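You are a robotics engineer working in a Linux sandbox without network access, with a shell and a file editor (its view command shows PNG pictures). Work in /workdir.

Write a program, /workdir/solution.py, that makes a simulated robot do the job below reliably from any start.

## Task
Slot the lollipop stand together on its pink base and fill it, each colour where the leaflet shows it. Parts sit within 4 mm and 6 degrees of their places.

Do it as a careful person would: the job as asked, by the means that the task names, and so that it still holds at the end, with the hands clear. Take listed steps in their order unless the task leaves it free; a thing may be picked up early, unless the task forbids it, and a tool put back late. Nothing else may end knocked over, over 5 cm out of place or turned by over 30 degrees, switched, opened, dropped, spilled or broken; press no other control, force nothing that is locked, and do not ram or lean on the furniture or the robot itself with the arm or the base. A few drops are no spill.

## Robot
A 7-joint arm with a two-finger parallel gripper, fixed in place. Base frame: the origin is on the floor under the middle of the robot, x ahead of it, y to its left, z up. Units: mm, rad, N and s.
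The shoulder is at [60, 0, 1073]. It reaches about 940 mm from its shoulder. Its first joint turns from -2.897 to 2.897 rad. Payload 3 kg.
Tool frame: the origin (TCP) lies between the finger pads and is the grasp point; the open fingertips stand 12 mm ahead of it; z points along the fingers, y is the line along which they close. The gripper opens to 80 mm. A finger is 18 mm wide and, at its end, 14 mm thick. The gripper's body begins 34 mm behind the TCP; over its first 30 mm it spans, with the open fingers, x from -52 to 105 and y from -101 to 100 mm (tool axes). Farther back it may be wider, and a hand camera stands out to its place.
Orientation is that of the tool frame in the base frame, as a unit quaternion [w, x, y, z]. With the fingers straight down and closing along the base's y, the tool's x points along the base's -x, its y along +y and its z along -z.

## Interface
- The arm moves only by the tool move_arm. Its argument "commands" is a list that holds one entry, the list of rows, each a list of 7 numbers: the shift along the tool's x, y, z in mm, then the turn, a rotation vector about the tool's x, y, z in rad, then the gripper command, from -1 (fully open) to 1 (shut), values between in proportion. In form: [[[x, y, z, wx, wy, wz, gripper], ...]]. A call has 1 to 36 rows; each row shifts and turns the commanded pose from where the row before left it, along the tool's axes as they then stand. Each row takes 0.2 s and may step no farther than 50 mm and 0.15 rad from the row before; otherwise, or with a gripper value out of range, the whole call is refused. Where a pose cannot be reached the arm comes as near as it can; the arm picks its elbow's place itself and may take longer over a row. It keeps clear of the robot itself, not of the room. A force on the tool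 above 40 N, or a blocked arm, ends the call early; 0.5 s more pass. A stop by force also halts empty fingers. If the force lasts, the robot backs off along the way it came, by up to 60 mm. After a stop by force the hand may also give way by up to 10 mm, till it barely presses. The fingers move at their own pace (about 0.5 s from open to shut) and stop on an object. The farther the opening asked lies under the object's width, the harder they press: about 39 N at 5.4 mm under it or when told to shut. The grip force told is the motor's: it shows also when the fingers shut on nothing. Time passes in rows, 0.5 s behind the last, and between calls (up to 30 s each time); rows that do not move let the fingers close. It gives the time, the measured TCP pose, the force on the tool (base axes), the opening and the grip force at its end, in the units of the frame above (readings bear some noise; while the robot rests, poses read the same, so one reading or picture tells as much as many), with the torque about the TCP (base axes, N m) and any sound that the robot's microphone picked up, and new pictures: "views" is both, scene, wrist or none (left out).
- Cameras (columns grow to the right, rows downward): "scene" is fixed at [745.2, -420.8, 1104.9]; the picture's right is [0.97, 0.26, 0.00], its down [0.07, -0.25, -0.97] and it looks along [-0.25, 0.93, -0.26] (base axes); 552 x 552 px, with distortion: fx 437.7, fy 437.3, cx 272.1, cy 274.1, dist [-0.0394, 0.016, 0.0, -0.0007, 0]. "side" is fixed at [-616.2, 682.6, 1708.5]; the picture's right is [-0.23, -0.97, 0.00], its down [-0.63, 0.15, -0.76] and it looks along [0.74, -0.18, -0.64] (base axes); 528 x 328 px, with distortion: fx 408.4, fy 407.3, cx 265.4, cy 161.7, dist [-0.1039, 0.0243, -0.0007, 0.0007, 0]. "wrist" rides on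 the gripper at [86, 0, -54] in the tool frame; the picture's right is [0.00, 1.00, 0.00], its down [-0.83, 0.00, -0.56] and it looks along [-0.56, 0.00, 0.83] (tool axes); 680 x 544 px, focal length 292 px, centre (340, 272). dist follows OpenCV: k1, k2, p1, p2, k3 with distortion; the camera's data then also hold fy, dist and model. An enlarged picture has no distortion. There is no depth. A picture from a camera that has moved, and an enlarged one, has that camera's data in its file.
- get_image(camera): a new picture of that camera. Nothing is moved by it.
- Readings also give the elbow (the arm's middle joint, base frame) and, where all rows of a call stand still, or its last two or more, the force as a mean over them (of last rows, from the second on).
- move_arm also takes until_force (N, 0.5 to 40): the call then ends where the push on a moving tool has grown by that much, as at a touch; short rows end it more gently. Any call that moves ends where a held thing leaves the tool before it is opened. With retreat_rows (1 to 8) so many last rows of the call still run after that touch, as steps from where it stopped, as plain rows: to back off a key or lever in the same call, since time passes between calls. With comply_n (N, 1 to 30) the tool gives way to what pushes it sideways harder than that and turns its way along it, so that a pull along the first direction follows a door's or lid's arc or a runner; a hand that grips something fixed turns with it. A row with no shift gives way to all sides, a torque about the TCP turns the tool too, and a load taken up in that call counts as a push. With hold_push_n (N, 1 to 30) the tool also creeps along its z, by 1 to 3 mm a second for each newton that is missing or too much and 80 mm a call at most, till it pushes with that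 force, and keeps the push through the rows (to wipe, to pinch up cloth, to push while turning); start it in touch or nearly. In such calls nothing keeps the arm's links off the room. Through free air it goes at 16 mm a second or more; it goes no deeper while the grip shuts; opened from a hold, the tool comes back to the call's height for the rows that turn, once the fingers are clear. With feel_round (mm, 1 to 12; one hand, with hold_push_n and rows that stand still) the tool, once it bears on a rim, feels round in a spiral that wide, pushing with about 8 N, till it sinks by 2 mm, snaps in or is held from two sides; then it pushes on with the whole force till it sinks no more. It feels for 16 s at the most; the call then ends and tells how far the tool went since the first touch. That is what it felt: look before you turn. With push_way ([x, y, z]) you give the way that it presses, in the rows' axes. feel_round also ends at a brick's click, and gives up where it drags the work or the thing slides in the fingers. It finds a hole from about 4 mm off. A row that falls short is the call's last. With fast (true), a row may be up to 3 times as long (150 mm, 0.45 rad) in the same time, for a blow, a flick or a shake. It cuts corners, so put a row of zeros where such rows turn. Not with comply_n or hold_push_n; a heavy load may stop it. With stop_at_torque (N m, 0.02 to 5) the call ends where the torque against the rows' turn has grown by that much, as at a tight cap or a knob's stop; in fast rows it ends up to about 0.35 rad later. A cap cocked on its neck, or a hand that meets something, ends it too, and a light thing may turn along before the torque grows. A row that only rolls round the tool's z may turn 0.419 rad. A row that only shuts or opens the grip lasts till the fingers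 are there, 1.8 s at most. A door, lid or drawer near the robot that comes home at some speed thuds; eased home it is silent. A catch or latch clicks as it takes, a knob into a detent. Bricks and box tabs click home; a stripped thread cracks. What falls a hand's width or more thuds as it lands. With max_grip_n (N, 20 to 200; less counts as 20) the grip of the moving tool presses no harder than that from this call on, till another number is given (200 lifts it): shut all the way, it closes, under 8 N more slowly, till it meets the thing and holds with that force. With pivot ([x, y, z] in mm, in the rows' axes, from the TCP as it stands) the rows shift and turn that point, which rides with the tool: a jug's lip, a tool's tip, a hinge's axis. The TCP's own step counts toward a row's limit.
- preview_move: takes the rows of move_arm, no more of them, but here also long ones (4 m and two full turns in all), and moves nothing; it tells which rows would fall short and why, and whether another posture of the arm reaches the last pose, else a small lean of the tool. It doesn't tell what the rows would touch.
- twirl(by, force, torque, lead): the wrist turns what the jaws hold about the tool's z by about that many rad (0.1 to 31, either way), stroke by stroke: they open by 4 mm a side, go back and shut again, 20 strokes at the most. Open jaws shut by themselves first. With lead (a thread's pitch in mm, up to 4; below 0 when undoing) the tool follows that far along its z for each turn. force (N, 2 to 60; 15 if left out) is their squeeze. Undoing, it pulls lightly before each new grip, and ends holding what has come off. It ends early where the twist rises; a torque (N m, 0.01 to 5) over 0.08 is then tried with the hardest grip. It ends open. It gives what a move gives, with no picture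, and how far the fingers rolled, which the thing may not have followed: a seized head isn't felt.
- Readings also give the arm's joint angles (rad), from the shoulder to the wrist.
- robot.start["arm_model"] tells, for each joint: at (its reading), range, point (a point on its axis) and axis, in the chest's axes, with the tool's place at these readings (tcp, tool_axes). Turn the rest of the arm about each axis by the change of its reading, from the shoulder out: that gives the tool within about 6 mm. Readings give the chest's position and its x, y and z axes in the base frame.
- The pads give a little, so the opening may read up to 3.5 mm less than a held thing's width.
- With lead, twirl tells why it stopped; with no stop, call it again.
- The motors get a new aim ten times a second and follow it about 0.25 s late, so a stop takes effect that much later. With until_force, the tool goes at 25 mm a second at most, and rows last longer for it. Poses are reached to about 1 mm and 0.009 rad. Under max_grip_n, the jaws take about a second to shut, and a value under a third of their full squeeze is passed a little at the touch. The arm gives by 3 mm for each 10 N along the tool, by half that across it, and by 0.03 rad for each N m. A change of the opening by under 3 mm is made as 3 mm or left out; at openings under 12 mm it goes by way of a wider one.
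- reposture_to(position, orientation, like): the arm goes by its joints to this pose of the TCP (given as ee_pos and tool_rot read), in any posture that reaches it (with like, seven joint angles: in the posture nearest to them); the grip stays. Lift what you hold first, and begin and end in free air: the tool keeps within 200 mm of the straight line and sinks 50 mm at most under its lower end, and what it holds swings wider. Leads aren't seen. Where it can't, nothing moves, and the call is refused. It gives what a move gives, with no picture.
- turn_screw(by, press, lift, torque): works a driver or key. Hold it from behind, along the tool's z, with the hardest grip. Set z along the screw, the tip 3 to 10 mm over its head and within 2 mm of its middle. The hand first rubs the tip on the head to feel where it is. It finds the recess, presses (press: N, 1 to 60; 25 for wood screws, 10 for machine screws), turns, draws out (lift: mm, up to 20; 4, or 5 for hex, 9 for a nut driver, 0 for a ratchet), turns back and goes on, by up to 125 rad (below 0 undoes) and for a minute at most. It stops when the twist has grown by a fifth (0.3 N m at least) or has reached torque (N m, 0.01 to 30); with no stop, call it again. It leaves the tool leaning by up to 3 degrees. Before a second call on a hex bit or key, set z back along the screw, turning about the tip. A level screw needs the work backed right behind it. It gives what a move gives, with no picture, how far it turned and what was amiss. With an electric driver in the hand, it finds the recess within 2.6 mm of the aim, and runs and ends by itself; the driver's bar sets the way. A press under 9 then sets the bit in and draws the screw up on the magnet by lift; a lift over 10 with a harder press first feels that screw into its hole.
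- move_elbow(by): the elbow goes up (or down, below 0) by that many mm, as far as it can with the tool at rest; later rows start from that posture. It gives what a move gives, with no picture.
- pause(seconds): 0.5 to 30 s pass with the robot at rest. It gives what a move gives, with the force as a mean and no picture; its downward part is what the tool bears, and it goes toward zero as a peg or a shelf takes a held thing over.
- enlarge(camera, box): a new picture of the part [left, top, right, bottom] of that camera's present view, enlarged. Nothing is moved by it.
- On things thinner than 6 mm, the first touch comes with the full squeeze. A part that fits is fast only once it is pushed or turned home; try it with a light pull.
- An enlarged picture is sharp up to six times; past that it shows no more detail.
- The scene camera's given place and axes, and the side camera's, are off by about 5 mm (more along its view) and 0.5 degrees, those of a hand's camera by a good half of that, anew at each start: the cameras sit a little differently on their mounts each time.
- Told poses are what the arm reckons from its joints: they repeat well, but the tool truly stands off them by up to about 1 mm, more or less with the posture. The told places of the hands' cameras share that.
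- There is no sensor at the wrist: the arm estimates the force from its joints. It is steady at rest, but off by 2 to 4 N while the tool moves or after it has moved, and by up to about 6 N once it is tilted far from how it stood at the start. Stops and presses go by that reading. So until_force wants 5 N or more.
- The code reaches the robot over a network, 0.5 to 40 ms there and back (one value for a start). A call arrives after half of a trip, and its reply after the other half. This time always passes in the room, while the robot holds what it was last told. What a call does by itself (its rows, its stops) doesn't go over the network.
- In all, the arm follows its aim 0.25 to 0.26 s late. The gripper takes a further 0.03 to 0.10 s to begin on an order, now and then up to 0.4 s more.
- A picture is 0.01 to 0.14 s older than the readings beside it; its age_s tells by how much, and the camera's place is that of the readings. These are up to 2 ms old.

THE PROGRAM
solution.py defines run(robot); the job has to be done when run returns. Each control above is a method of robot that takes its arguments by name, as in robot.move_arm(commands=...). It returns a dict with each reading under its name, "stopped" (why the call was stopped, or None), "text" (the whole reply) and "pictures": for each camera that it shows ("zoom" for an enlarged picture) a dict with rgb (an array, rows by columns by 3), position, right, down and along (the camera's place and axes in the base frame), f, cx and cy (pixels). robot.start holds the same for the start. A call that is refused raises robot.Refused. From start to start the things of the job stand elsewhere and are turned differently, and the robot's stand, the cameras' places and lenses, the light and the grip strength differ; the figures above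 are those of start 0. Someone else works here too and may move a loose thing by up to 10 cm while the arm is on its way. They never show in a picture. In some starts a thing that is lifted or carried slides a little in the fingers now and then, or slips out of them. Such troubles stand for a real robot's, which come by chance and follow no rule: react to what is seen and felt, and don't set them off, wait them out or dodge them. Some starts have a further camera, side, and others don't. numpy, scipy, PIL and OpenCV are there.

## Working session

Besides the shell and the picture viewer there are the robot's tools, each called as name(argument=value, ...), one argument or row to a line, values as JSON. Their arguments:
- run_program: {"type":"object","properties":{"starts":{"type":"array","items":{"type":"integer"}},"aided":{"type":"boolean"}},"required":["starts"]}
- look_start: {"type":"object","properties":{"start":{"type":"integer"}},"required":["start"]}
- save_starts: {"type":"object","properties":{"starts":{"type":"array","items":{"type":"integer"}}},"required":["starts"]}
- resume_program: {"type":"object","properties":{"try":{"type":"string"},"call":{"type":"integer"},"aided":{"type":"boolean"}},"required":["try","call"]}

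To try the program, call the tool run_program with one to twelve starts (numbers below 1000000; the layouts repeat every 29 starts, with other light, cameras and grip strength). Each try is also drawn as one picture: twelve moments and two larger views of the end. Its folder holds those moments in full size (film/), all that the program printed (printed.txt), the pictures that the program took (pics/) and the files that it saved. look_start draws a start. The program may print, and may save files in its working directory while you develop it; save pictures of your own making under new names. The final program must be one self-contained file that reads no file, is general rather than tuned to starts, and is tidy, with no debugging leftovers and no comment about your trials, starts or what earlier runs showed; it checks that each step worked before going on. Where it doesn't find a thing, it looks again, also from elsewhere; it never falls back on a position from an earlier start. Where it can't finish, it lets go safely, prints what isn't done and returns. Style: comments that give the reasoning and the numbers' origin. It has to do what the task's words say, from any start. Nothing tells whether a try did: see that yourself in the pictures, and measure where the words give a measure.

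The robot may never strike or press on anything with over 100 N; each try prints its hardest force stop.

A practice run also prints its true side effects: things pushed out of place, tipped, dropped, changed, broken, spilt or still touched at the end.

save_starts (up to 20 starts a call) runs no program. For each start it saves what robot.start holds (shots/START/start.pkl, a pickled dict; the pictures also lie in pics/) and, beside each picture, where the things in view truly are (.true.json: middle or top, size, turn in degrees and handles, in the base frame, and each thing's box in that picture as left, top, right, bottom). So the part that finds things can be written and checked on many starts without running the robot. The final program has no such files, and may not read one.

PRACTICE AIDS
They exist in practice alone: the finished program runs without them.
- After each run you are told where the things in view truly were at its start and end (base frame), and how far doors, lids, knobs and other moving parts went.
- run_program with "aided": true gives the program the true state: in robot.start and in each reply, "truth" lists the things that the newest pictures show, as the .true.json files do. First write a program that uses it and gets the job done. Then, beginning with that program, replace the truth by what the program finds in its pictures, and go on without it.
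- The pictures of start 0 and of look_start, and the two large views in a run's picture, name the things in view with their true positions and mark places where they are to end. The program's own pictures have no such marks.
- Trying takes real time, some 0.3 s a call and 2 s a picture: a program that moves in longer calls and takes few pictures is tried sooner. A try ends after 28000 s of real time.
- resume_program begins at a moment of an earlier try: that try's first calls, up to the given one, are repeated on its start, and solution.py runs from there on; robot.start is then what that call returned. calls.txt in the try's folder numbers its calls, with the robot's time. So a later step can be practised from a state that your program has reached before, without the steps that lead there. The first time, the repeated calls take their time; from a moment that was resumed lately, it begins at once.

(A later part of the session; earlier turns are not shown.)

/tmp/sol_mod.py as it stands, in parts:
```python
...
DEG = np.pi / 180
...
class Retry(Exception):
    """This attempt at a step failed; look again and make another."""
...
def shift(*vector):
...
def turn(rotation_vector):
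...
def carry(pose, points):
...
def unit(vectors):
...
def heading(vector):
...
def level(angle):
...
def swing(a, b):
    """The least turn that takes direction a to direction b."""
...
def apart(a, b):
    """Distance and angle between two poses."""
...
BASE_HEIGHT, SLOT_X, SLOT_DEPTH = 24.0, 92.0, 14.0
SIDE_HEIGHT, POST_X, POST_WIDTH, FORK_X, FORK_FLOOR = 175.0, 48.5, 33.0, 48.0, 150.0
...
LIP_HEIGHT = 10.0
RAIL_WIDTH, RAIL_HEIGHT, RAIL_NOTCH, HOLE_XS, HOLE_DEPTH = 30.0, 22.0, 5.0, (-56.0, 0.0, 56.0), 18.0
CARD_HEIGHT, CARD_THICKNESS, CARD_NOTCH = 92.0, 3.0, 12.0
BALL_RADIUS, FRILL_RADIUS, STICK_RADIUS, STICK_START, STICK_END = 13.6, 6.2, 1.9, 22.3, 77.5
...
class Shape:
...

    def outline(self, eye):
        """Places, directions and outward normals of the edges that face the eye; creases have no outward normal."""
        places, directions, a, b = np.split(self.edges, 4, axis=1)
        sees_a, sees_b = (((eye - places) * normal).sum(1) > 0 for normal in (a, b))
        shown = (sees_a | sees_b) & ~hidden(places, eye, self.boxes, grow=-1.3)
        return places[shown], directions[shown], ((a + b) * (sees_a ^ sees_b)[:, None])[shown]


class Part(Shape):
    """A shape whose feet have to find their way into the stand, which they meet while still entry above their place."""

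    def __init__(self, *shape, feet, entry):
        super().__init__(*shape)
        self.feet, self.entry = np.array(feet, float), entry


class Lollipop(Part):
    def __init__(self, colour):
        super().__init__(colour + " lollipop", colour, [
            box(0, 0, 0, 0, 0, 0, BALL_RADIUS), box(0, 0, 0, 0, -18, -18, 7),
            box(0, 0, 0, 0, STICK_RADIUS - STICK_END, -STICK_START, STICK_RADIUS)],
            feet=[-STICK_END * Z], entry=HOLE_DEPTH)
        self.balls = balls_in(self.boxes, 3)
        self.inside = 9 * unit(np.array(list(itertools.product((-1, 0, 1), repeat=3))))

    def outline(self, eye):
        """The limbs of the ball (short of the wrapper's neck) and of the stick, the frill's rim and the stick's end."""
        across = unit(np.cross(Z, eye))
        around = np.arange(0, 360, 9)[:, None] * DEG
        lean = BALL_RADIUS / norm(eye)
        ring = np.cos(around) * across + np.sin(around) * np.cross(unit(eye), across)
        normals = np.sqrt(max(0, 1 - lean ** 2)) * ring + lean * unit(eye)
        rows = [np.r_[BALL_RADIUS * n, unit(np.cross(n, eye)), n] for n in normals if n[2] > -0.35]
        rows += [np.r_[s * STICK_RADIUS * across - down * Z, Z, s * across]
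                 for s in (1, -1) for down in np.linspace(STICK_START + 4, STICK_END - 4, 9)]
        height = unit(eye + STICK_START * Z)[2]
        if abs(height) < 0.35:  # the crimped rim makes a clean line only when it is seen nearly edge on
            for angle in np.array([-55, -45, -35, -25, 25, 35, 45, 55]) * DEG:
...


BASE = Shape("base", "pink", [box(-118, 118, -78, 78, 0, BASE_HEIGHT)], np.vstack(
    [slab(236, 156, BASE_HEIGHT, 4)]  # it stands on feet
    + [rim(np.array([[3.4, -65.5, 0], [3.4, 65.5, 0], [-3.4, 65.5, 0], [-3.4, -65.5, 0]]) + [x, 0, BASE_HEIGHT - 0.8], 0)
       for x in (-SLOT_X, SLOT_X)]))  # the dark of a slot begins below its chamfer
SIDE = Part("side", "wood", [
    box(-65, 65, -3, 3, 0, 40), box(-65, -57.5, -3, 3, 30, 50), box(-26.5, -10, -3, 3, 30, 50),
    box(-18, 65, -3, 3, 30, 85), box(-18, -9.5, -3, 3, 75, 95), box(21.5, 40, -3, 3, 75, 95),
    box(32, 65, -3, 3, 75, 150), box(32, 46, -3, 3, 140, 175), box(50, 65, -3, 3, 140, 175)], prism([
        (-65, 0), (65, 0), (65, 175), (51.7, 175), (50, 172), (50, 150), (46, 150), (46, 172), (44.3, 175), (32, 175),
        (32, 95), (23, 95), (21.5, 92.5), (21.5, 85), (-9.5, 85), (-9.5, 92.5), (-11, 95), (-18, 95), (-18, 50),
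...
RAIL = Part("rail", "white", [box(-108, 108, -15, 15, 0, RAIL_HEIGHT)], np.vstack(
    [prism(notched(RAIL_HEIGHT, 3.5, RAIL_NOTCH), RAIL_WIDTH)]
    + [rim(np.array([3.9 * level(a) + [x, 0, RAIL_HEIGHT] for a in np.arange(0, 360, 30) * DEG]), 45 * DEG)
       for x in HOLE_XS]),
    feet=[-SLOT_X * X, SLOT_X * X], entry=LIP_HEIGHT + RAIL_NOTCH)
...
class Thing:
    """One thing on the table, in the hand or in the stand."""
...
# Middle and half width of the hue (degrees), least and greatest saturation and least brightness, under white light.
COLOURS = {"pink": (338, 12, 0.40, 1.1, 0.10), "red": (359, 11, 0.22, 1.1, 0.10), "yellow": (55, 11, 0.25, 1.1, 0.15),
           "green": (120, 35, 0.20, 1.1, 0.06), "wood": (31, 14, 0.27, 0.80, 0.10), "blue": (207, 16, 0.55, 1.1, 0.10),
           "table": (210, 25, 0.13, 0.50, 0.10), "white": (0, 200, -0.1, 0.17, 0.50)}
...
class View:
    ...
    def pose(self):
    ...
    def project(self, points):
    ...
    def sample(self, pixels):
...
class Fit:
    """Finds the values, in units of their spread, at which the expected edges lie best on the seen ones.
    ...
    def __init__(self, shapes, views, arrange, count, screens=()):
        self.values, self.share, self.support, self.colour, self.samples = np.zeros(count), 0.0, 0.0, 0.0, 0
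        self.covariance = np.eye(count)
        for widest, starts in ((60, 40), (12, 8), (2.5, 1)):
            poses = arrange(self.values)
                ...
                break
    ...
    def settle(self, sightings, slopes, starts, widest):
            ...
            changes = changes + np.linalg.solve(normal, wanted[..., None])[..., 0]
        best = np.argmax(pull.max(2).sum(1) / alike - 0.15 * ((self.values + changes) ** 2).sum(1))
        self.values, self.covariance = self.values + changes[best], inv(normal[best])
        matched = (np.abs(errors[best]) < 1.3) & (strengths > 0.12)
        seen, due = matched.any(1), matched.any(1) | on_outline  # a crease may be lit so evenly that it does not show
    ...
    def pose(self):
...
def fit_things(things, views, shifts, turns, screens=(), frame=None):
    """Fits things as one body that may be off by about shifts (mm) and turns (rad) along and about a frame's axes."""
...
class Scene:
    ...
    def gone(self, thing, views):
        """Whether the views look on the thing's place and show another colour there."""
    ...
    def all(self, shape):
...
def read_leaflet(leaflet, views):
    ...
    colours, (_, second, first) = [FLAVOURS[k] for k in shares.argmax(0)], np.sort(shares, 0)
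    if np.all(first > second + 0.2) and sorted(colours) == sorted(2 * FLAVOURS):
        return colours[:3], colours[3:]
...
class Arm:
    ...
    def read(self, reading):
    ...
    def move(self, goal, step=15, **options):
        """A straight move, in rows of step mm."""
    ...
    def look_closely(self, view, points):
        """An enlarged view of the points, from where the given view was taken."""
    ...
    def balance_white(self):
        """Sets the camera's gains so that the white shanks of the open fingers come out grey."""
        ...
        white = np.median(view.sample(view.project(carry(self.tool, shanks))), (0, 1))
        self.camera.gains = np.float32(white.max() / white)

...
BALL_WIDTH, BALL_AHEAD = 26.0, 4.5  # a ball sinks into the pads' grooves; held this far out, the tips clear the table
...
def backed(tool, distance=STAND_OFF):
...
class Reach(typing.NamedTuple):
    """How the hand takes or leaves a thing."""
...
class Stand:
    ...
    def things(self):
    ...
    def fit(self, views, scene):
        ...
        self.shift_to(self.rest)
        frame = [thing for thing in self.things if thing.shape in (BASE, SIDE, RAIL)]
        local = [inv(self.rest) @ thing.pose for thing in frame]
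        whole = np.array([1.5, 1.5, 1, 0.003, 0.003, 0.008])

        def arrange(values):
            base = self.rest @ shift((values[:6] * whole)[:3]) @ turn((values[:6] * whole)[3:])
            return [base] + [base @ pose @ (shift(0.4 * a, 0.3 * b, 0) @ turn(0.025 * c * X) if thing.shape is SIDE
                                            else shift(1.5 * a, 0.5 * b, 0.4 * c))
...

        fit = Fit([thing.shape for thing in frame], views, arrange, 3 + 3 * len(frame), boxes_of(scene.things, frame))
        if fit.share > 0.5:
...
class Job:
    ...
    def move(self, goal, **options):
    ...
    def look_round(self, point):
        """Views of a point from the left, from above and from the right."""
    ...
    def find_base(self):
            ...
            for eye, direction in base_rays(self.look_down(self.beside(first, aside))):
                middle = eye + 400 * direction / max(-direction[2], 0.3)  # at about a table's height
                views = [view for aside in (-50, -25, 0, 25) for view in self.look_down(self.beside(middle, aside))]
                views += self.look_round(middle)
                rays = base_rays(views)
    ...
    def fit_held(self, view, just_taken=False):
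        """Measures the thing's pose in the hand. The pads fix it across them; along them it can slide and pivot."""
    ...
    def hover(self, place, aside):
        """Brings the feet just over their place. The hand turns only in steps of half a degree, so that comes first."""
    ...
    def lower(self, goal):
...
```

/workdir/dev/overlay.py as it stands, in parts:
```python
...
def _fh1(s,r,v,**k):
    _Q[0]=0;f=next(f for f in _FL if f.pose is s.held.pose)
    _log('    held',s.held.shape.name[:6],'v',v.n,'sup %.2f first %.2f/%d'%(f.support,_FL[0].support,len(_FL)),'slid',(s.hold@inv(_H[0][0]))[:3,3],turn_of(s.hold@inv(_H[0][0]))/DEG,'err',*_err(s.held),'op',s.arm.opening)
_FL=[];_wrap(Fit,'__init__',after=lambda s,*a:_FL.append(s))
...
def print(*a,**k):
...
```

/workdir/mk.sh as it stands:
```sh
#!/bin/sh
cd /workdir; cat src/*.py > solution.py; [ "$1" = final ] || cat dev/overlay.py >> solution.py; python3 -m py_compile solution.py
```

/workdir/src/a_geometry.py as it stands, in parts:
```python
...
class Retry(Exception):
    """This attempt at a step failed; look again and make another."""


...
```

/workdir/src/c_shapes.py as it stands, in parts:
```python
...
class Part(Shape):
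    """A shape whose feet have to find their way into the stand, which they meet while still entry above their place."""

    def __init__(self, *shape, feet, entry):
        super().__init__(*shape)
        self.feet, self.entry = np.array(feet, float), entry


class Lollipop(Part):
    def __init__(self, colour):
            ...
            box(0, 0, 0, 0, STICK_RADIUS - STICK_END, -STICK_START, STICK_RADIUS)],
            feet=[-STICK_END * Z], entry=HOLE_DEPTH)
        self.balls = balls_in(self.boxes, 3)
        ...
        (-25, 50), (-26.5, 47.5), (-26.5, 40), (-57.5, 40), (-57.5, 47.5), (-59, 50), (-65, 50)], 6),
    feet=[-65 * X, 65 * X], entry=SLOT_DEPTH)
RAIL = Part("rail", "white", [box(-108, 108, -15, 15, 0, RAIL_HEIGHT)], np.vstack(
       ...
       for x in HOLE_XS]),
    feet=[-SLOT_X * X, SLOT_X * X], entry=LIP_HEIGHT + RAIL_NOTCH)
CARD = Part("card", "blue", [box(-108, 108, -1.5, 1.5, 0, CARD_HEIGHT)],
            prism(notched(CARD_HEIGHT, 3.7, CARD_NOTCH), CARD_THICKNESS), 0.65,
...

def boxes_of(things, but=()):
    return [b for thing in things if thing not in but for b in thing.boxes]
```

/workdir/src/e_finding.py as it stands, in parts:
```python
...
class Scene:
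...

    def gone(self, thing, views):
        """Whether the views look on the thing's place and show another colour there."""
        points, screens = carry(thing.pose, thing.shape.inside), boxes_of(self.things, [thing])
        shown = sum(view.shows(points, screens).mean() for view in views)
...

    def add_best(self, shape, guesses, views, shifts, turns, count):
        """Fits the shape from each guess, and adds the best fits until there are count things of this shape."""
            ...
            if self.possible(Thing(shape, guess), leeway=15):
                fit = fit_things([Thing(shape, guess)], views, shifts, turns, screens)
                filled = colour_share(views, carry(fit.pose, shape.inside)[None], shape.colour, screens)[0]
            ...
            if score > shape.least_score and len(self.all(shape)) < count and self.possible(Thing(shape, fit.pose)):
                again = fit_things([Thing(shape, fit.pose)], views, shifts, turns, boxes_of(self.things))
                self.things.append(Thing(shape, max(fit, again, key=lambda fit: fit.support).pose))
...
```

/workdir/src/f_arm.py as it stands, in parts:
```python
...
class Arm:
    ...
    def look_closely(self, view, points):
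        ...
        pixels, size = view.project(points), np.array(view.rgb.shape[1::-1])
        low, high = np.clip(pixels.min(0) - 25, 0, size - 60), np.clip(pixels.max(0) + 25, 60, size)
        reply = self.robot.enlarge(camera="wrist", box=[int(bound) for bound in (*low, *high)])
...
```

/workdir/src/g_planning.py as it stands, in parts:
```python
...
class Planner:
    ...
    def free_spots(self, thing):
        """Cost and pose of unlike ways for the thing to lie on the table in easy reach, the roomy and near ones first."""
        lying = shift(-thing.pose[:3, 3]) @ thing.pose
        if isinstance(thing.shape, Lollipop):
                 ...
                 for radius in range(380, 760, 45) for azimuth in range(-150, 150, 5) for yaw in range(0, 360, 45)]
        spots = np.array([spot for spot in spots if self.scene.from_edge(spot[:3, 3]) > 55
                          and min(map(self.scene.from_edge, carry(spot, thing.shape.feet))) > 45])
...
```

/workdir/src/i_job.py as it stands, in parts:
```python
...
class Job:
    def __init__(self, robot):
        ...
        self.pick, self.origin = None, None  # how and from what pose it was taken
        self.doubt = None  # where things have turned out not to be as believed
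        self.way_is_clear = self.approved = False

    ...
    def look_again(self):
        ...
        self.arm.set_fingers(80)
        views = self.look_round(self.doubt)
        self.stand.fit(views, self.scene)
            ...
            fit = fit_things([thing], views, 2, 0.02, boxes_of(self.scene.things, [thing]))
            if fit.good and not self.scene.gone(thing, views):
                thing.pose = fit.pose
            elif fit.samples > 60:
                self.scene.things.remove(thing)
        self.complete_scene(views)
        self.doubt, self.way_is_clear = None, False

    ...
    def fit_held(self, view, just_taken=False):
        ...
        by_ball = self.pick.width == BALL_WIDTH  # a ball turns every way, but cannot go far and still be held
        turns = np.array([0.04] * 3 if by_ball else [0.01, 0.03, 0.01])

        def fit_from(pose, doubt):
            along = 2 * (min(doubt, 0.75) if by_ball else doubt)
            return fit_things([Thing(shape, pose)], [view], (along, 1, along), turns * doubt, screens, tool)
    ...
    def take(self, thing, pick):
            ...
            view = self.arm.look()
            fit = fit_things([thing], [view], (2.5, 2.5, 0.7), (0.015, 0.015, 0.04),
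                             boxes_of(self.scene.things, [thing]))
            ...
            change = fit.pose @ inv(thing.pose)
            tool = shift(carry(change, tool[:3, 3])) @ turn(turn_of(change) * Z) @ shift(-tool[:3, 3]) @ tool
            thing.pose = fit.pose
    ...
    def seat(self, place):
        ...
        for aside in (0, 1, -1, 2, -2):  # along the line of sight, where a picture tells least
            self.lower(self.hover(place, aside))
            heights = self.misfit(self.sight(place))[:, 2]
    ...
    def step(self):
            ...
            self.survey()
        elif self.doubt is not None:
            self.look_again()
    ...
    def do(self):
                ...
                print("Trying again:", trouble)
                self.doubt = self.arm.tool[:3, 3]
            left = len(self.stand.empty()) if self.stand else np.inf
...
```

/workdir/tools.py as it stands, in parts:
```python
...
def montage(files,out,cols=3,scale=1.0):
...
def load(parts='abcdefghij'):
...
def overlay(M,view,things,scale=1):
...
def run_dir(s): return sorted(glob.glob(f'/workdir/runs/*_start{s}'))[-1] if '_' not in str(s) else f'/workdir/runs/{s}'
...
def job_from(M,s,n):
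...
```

View /workdir/v/m.png

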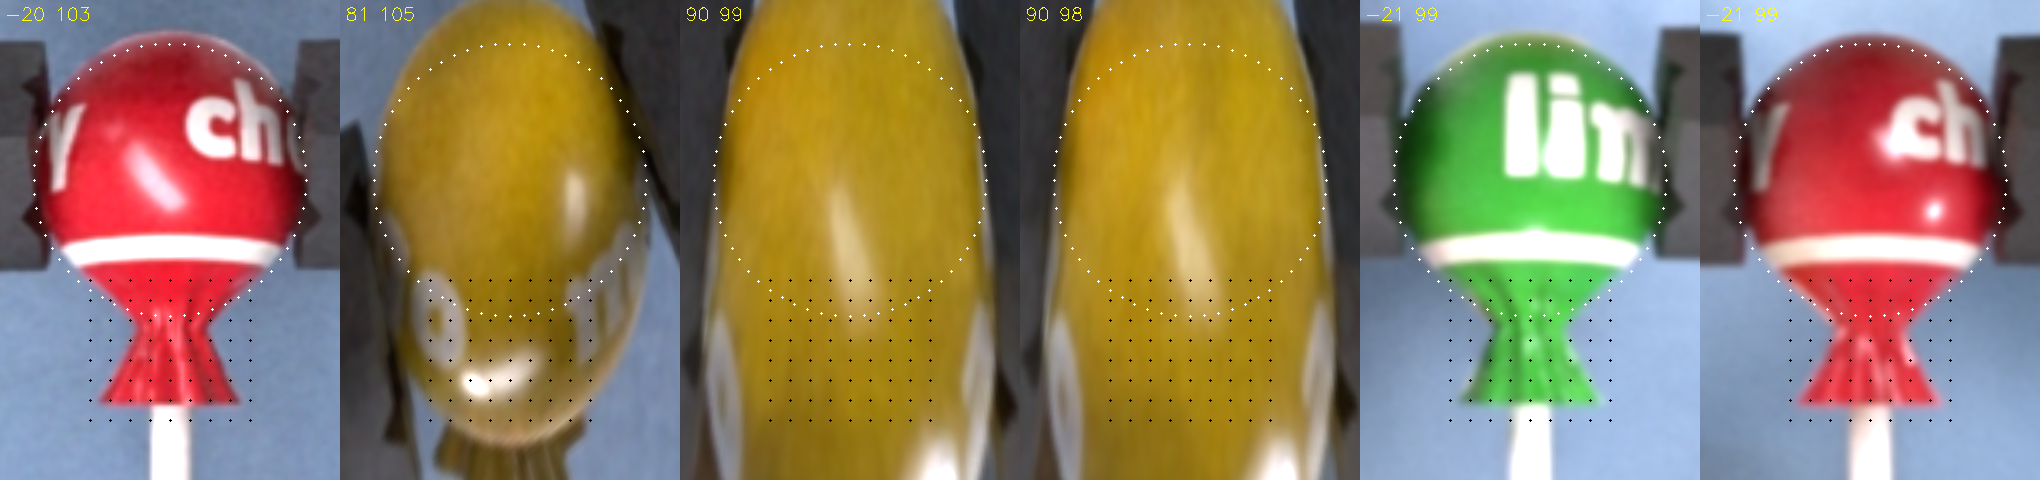

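```bash
cd /workdir && cat > ed.py <<'E'
import os;os.chdir('/workdir')
def sub(f,a,b):
    f=f if '/' in f else next('src/'+x for x in os.listdir('src') if x.startswith(f+'_'))
    s=open(f).read();assert s.count(a)==1,(f,s.count(a),a);open(f,'w').write(s.replace(a,b,1))
def between(f,a,b,new):
    f=f if '/' in f else next('src/'+x for x in os.listdir('src') if x.startswith(f+'_'))
    s=open(f).read();i=s.index(a);k=s.index(b,i) if b else len(s);open(f,'w').write(s[:i]+new+s[k:])
E
python3 - <<'E'
from ed import *
between('c','''    def outline(self, eye):
        """The limbs''','''        height = unit(eye + STICK_START''','''    def outline(self, eye):
        """The limbs of the ball, of the wrapper's neck and of the stick, the frill's rim and the stick's end."""
        across = unit(np.cross(Z, eye))
        around = np.arange(0, 360, 9)[:, None] * DEG
        lean = BALL_RADIUS / norm(eye)
        ring = np.cos(around) * across + np.sin(around) * np.cross(unit(eye), across)
        normals = np.sqrt(max(0, 1 - lean ** 2)) * ring + lean * unit(eye)
        rows = [np.r_[BALL_RADIUS * n, unit(np.cross(n, eye)), n] for n in normals if n[2] > -0.45]
        for (radius, down, flare), s in itertools.product(self.PROFILE, (1, -1)):
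            facing = (radius - flare * (eye[2] + down)) / max(norm(eye[:2]), 1)  # where the eye's ray grazes the cone
            if abs(facing) < 0.6:
                spoke = facing * np.cross(across, Z) + s * np.sqrt(1 - facing ** 2) * across
                rows.append(np.r_[radius * spoke - down * Z, unit(Z - flare * spoke), unit(spoke + flare * Z)])
''')
sub('c','''class Lollipop(Part):
''','''class Lollipop(Part):
    PROFILE = ([(18 - down, down, -1) for down in (9, 10.3, 11.6, 13)]  # radius, way down from the ball's middle, slope
               + [(0.44 * down - 3, down, 0.44) for down in (17, 19, 21)]
               + [(STICK_RADIUS, down, 0) for down in np.linspace(STICK_START + 4, STICK_END - 4, 9)])

''')
sub('d','''"pink": (338, 12, 0.40, 1.1, 0.10), "red": (359, 11, 0.22, 1.1, 0.10), "yellow": (55, 11, 0.25, 1.1, 0.15),''','''"pink": (338, 12, 0.40, 1.1, 0.10), "red": (359, 11, 0.22, 1.1, 0.10), "yellow": (53, 12, 0.25, 1.1, 0.15),''')
sub('d','"wood": (31, 14,','"wood": (30, 12,')
sub('e','first > second + 0.2','first > 2 * second + 0.1')
sub('d','''        best = np.argmax(pull.max(2).sum(1) / alike - 0.15 * ((self.values + changes) ** 2).sum(1))
        self.values, self.covariance = self.values + changes[best], inv(normal[best])
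''','''        best = np.argmax(pull.max(2).sum(1) / alike - 0.15 * ((self.values + changes) ** 2).sum(1))
        self.values, self.closeness = self.values + changes[best], pull[best].max(1).mean()
''')
sub('d','''        self.covariance = np.eye(count)
''','''        self.closeness = 0.0
''')
# stand fit without memory
sub('h','''        frame = [thing for thing in self.things if thing.shape in (BASE, SIDE, RAIL)]
        local = [inv(self.rest) @ thing.pose for thing in frame]
''','''        places = [place for place in self.places if place.thing and place.shape in (SIDE, RAIL)]
        frame = [self.base] + [place.thing for place in places]
''')
between('h','''            return [base] + [base @ pose''','''        fit = Fit(''','''            return [base] + [base @ place.pose @ (shift(0.4 * a, 0.3 * b, 0) @ turn(0.03 * c * X) if place.shape is SIDE
                                                  else shift(1.5 * a, 0.5 * b, 0.4 * c))
                             for place, (a, b, c) in zip(places, values[6:].reshape(-1, 3))]

''')
sub('f','self.camera.gains = np.float32(white.max() / white)','gains = self.camera.gains / white\n        self.camera.gains = np.float32(gains / gains.min())')
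sub('i','''  # at about a table's height
''','''  # at about a table's height
                self.arm.balance_white()  # again, since the fingers take on some of the colour of what is under them
''')
E
cat > dev/t_held.py <<'E'
# benchmark of the in-hand fit on logged just-taken views, with disturbed beliefs
import sys;sys.path.insert(0,'/workdir')
from tools import *
import cv2,re,time
np.set_printoptions(precision=1,suppress=True,linewidth=200)
M=load();from sol_mod import *
rng=np.random.default_rng(1)
for s in sys.argv[2:]:
    for n in re.findall(r'held (?:%s).* v (\d+) sup.*\n.*SEAT'%sys.argv[1],open(run_dir(s)+'/log.txt').read()):
        j,v,D=job_from(M,s,int(n));sh=j.held.shape;j.pick=Reach(width=BALL_WIDTH if isinstance(sh,Lollipop) else 30);h0=j.hold;t0=time.time()
        j.fit_held(v,True);ref=j.hold;f=fit_things([j.held],[v],.3,.005,[],D['tool'])
        c=carry(j.held.pose,{'side':[0,0,87.5],'rail':[0,0,11],'card':[0,0,46]}.get(sh.name,[0,0,-31.8]));x=min(D['truth'],key=lambda t:norm(c-t['centre']))
        out=[]
        for k in range(6):
            if isinstance(sh,Lollipop): j.hold=shift(rng.normal(size=3)*[2.5,.5,2.5])@shift(ref[:3,3])@turn(rng.normal(size=3)*.08)@shift(-ref[:3,3])@ref
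            else: j.hold=turn(rng.normal()*.1*Y)@shift(rng.normal()*3,0,-rng.random()*(10 if sh is RAIL else 25))@ref
            j.held.pose=D['tool']@j.hold
            try: j.fit_held(v,True);out.append(norm(carry(j.hold,sh.feet)-carry(ref,sh.feet),axis=1).max())
            except Retry: out.append(-1)
        print(s,n,sh.name[:3],'sup %.2f cl %.2f'%(f.support,f.closeness),'at',ref[:3,3],'err',c-x['centre'],'tilt %.1f'%(np.arccos(j.held.pose[2,2] if 0 else (D['tool']@ref)[2,2])/DEG-x['tilt']),np.array(out),'%.1fs'%(time.time()-t0))
E
python3 dev/t_held.py 'red|gre|yel' 022_start18 023_start0 023_start3
```

```text
022_start18 50 gre sup 0.90 cl 0.75 at [-0.5 -0.1  3.6] err [-0.   0.1  1.4] tilt 0.4 [0. 0. 0. 0. 0. 0.] 1.6s
022_start18 57 red sup 1.00 cl 0.79 at [ 0.7 -0.   4.1] err [0.8 0.2 0.4] tilt 0.7 [0.  0.  0.  0.1 0.  0. ] 0.3s
022_start18 64 yel sup 0.96 cl 0.77 at [ 0.1 -0.2  4.9] err [-0.3  0.5  0.8] tilt 0.1 [0. 0. 0. 0. 0. 0.] 2.5s
022_start18 71 red sup 0.92 cl 0.72 at [ 0.9 -0.2  6.5] err [0.2 0.6 0.4] tilt 0.4 [0.  0.1 0.  0.  0.  0. ] 3.5s
023_start0 70 gre sup 0.90 cl 0.72 at [-0.4  0.5  4.2] err [ 1.3 -1.3  2.2] tilt 0.3 [0.  0.  0.  0.1 0.  0. ] 2.4s
023_start0 77 red sup 0.96 cl 0.69 at [-0.1  0.3  3.6] err [-0.1 -1.7  2.6] tilt 0.8 [0. 0. 0. 0. 0. 0.] 1.3s
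023_start0 84 yel sup 0.87 cl 0.52 at [-2.6 -0.2  6.5] err [-0.6 -1.2  2.7] tilt 3.4 [0.5 0.  0.6 0.4 0.4 0.4] 8.6s
023_start0 106 yel sup 0.94 cl 0.57 at [-0.8 -0.4  5.6] err [ 1.1 -0.5  2.5] tilt 0.0 [0. 0. 0. 0. 0. 0.] 4.4s
023_start0 113 red sup 0.78 cl 0.61 at [-0.7  0.2  5. ] err [ 0.2 -0.8  2.9] tilt 0.3 [0. 0. 0. 0. 0. 0.] 5.6s
023_start0 120 yel sup 0.94 cl 0.61 at [ 0.7 -0.2  5. ] err [-0.6  1.   3.1] tilt -0.1 [0. 0. 0. 0. 0. 0.] 0.3s
023_start0 127 gre sup 0.84 cl 0.67 at [ 0.  -0.5  4.4] err [-0.6  0.   3. ] tilt 0.3 [0. 0. 0. 0. 0. 0.] 2.9s
023_start3 124 gre sup 1.00 cl 0.83 at [-0.1 -0.3  5.3] err [ 1.3 -0.7  1.9] tilt 0.7 [0.  0.  0.2 0.1 0.  0.1] 1.4s
023_start3 131 red sup 0.94 cl 0.77 at [ 1.2 -0.2  3.3] err [ 2.  -1.1  1.3] tilt 1.2 [0.1 0.1 0.  0.1 0.1 0.1] 0.3s
023_start3 142 yel sup 1.00 cl 0.78 at [-0.9 -0.4  5.3] err [ 0.7 -1.3  1.5] tilt 0.3 [0.  0.  0.3 0.1 0.  0. ] 1.9s
023_start3 149 red sup 1.00 cl 0.81 at [ 1.  -0.1  3.6] err [ 0.8 -1.4  1.3] tilt 0.5 [0.  0.  0.  0.  0.  0.1] 5.2s
023_start3 156 yel sup 0.89 cl 0.54 at [-0.3 -0.3  4.2] err [ 1.1 -1.   2. ] tilt 0.5 [0.  0.  0.2 0.1 0.  0. ] 5.6s
023_start3 163 gre sup 1.00 cl 0.83 at [ 0.2 -0.4  4.6] err [-0.2 -1.3  2. ] tilt 0.3 [0.2 0.  0.3 0.  0.1 0.1] 5.5s
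```

```bash
cd /workdir && cat > /tmp/t.py <<'E'
import sys;sys.path.insert(0,'/workdir')
from tools import *
import cv2,re,time
np.set_printoptions(precision=2,suppress=True,linewidth=200)
M=load();from sol_mod import *
ims=[]
for s,n in (('023_start0',84),('023_start0',106),('023_start3',156),('023_start0',113)):
    j,v,D=job_from(M,s,n);j.pick=Reach(width=26.);j.fit_held(v,True)
    ims.append(overlay(M,v,[j.held],3)[170*3:445*3,255*3:420*3])
    p=v.project(carry(j.held.pose,j.held.shape.inside*1.4)[None]);print(np.percentile(cv2.cvtColor(v.sample(p),cv2.COLOR_RGB2HSV)[0],[10,50,90],axis=0).T.ravel())
montage(ims,'v/m.png',4)
E
python3 /tmp/t.py
```

```text
[33.51 42.83 45.26  0.21  0.64  0.84  0.18  0.4   0.68]
[32.65 43.21 47.79  0.14  0.71  0.93  0.35  0.72  0.86]
[38.48 44.4  47.57  0.27  0.84  0.99  0.23  0.61  0.81]
[  1.3  354.33 357.07   0.18   0.58   0.8    0.19   0.44   0.58]
```

View /workdir/v/m.png

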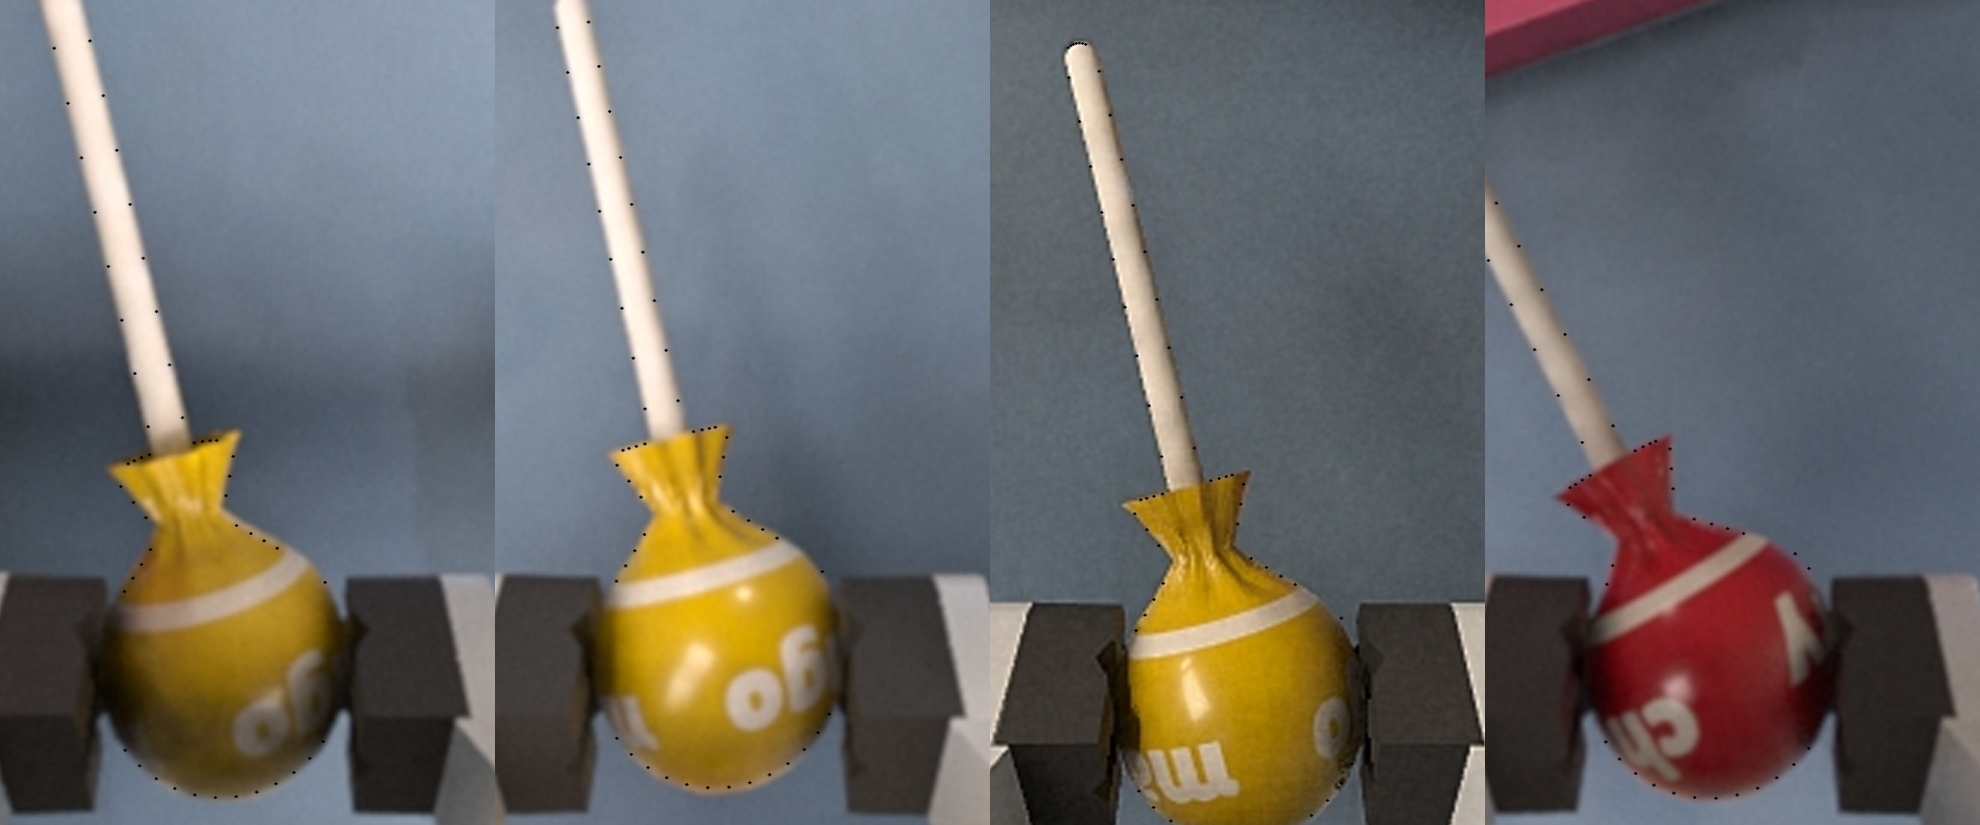

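```bash
cd /workdir && python3 - <<'E'
from ed import *
sub('d','"yellow": (53, 12,','"yellow": (52, 13,')
sub('d','"wood": (30, 12,','"wood": (29, 11,')
sub('a','''    """This attempt at a step failed; look again and make another."""
''','''    """This attempt at a step failed; look again and make another. The views are those that showed the trouble."""

    def __init__(self, message, *views):
        super().__init__(message)
        self.views = list(views)
''')
sub('c','''    """A shape whose feet have to find their way into the stand, which they meet while still entry above their place."""

    def __init__(self, *shape, feet, entry):
        super().__init__(*shape)
        self.feet, self.entry = np.array(feet, float), entry
''','''    """A shape whose feet meet the stand while still entry above their place, and find their way in from play off."""

    def __init__(self, *shape, feet, entry, play):
        super().__init__(*shape)
        self.feet, self.entry, self.play = np.array(feet, float), entry, play
''')
sub('c','entry=HOLE_DEPTH)','entry=HOLE_DEPTH, play=2)')
sub('c','entry=SLOT_DEPTH)','entry=SLOT_DEPTH, play=1.5)')
sub('c','entry=LIP_HEIGHT + RAIL_NOTCH)','entry=LIP_HEIGHT + RAIL_NOTCH, play=1)')
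sub('c','''            feet=[-SLOT_X * X, SLOT_X * X],
            entry=SIDE_HEIGHT - FORK_FLOOR + CARD_NOTCH)''','''            feet=[-SLOT_X * X, SLOT_X * X], entry=SIDE_HEIGHT - FORK_FLOOR + CARD_NOTCH, play=1)''')
sub('c','''def boxes_of(things, but=()):''','''def lying(thing, height):
    """The nearest pose in which a thing lies on a level surface: on its underside, or on ball and stick's end."""
    up = Z
    if isinstance(thing.shape, Lollipop):
        dip = np.arcsin((BALL_RADIUS - STICK_RADIUS) / (STICK_END - STICK_RADIUS))
        up, height = np.cos(dip) * level(heading(thing.pose[:3, 2])) + np.sin(dip) * Z, height + BALL_RADIUS
    return shift(*thing.pose[:2, 3], height) @ swing(thing.pose[:3, 2], up) @ shift(-thing.pose[:3, 3]) @ thing.pose


def boxes_of(things, but=()):''')
between('g','''        lying = shift(-thing.pose''','''        spots = np.array([spot''','''        flat = shift(*-thing.pose[:2, 3], 0) @ lying(thing, self.floor)
        spots = [shift(self.kinematics.shoulder * [1, 1, 0] + radius * level(azimuth * DEG)) @ turn(yaw * DEG * Z) @ flat
                 for radius in range(380, 760, 45) for azimuth in range(-150, 150, 5) for yaw in range(0, 360, 45)]
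''')
sub('e','''    def add_best(self''','''    def locate(self, thing, views, shifts, turns):
        """Fits a thing. Far views tell little of its height, so it is taken to lie on the table if that fits as well."""
        screens = boxes_of(self.things, [thing])
        fit = fit_things([thing], views, shifts, turns, screens)
        flat = Thing(thing.shape, lying(Thing(thing.shape, fit.pose), self.table_height))
        if isinstance(thing.shape, Lollipop) and np.all(np.less(apart(flat.pose, fit.pose), (15, 0.5))):
            flat_fit = fit_things([flat], views, (3, 3, 0.5), (0.01, 0.01, 0.1), screens)
            return flat_fit if flat_fit.closeness > 0.85 * fit.closeness else fit
        return fit

    def add_best(self''')
sub('e','fit = fit_things([Thing(shape, guess)], views, shifts, turns, screens)','fit = self.locate(Thing(shape, guess), views, shifts, turns)')
sub('e','again = fit_things([Thing(shape, fit.pose)], views, shifts, turns, boxes_of(self.things))','again = self.locate(Thing(shape, fit.pose), views, shifts, turns)')
sub('i','''        self.doubt = None  # where things have turned out not to be as believed
''','''        self.trouble = None  # the last Retry, until things have been looked at again
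''')
sub('i','views = self.look_round(self.doubt)','views = self.trouble.views + self.look_round(self.arm.tool[:3, 3])')
sub('i','''            if fit.good and not self.scene.gone(thing, views):
                thing.pose = fit.pose
            elif fit.samples > 60:
                self.scene.things.remove(thing)''','''            if self.scene.gone(thing, views) or (fit.samples > 60 and not fit.good):
                self.scene.things.remove(thing)''')
sub('i','self.doubt, self.way_is_clear = None, False','self.trouble, self.way_is_clear = None, False')
sub('i','elif self.doubt is not None:','elif self.trouble:')
sub('i','self.doubt = self.arm.tool[:3, 3]','self.trouble = trouble')
sub('i','''        turns = np.array([0.04] * 3 if by_ball else [0.01, 0.03, 0.01])
''','''        turns = np.array([0.04] * 3 if by_ball else [0.01, 0.03, 0.01])
        if by_ball:  # how far off its tip is has to be told from sizes, so a pixel's error counts
            view = self.arm.look_closely(view, carry(self.held.pose, [BALL_RADIUS * Z, -STICK_END * Z]))
''')
sub('f','''np.clip(pixels.min(0) - 25, 0, size - 60), np.clip(pixels.max(0) + 25, 60, size)''','''np.clip(pixels.min(0) - [90, 35], 0, size - 60), np.clip(pixels.max(0) + [90, 35], 60, size)''')
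between('i','''            fit = fit_things([thing], [view], (2.5, 2.5, 0.7)''','''            tool = shift(carry(change''','''            fit = self.scene.locate(thing, [view], (2.5, 2.5, 0.7), (0.015, 0.015, 0.04))
            if fit.support < 0.7:
                fit = max(fit, self.scene.locate(thing, [view], 4, 0.08), key=lambda fit: fit.closeness * fit.good)
            change = fit.pose @ inv(thing.pose)
            if not fit.good or self.scene.gone(Thing(thing.shape, fit.pose), [view], thing):
                self.move(backed(tool))
                raise Retry(f"the {thing.shape.name} is not where it was", view)
''')
sub('e','''    def gone(self, thing, views):
        """Whether the views look on the thing's place and show another colour there."""
        points, screens = carry(thing.pose, thing.shape.inside), boxes_of(self.things, [thing])''','''    def gone(self, thing, pose, views):
        """Whether the views look on where the thing would be in this pose, and show another colour there."""
        points, screens = carry(pose, thing.shape.inside), boxes_of(self.things, [thing])''')
sub('i','self.scene.gone(Thing(thing.shape, fit.pose), [view], thing)','self.scene.gone(thing, fit.pose, [view])')
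sub('i','self.scene.gone(thing, views)','self.scene.gone(thing, thing.pose, views)')
sub('i','self.lower(self.hover(place, aside))','self.lower(self.hover(place, aside * place.shape.play))')
sub('dev/overlay.py',"'v',v.n,'sup %.2f first","'v',_N[0],'sup %.2f first")
E
./mk.sh
```

```text
(no output)
```

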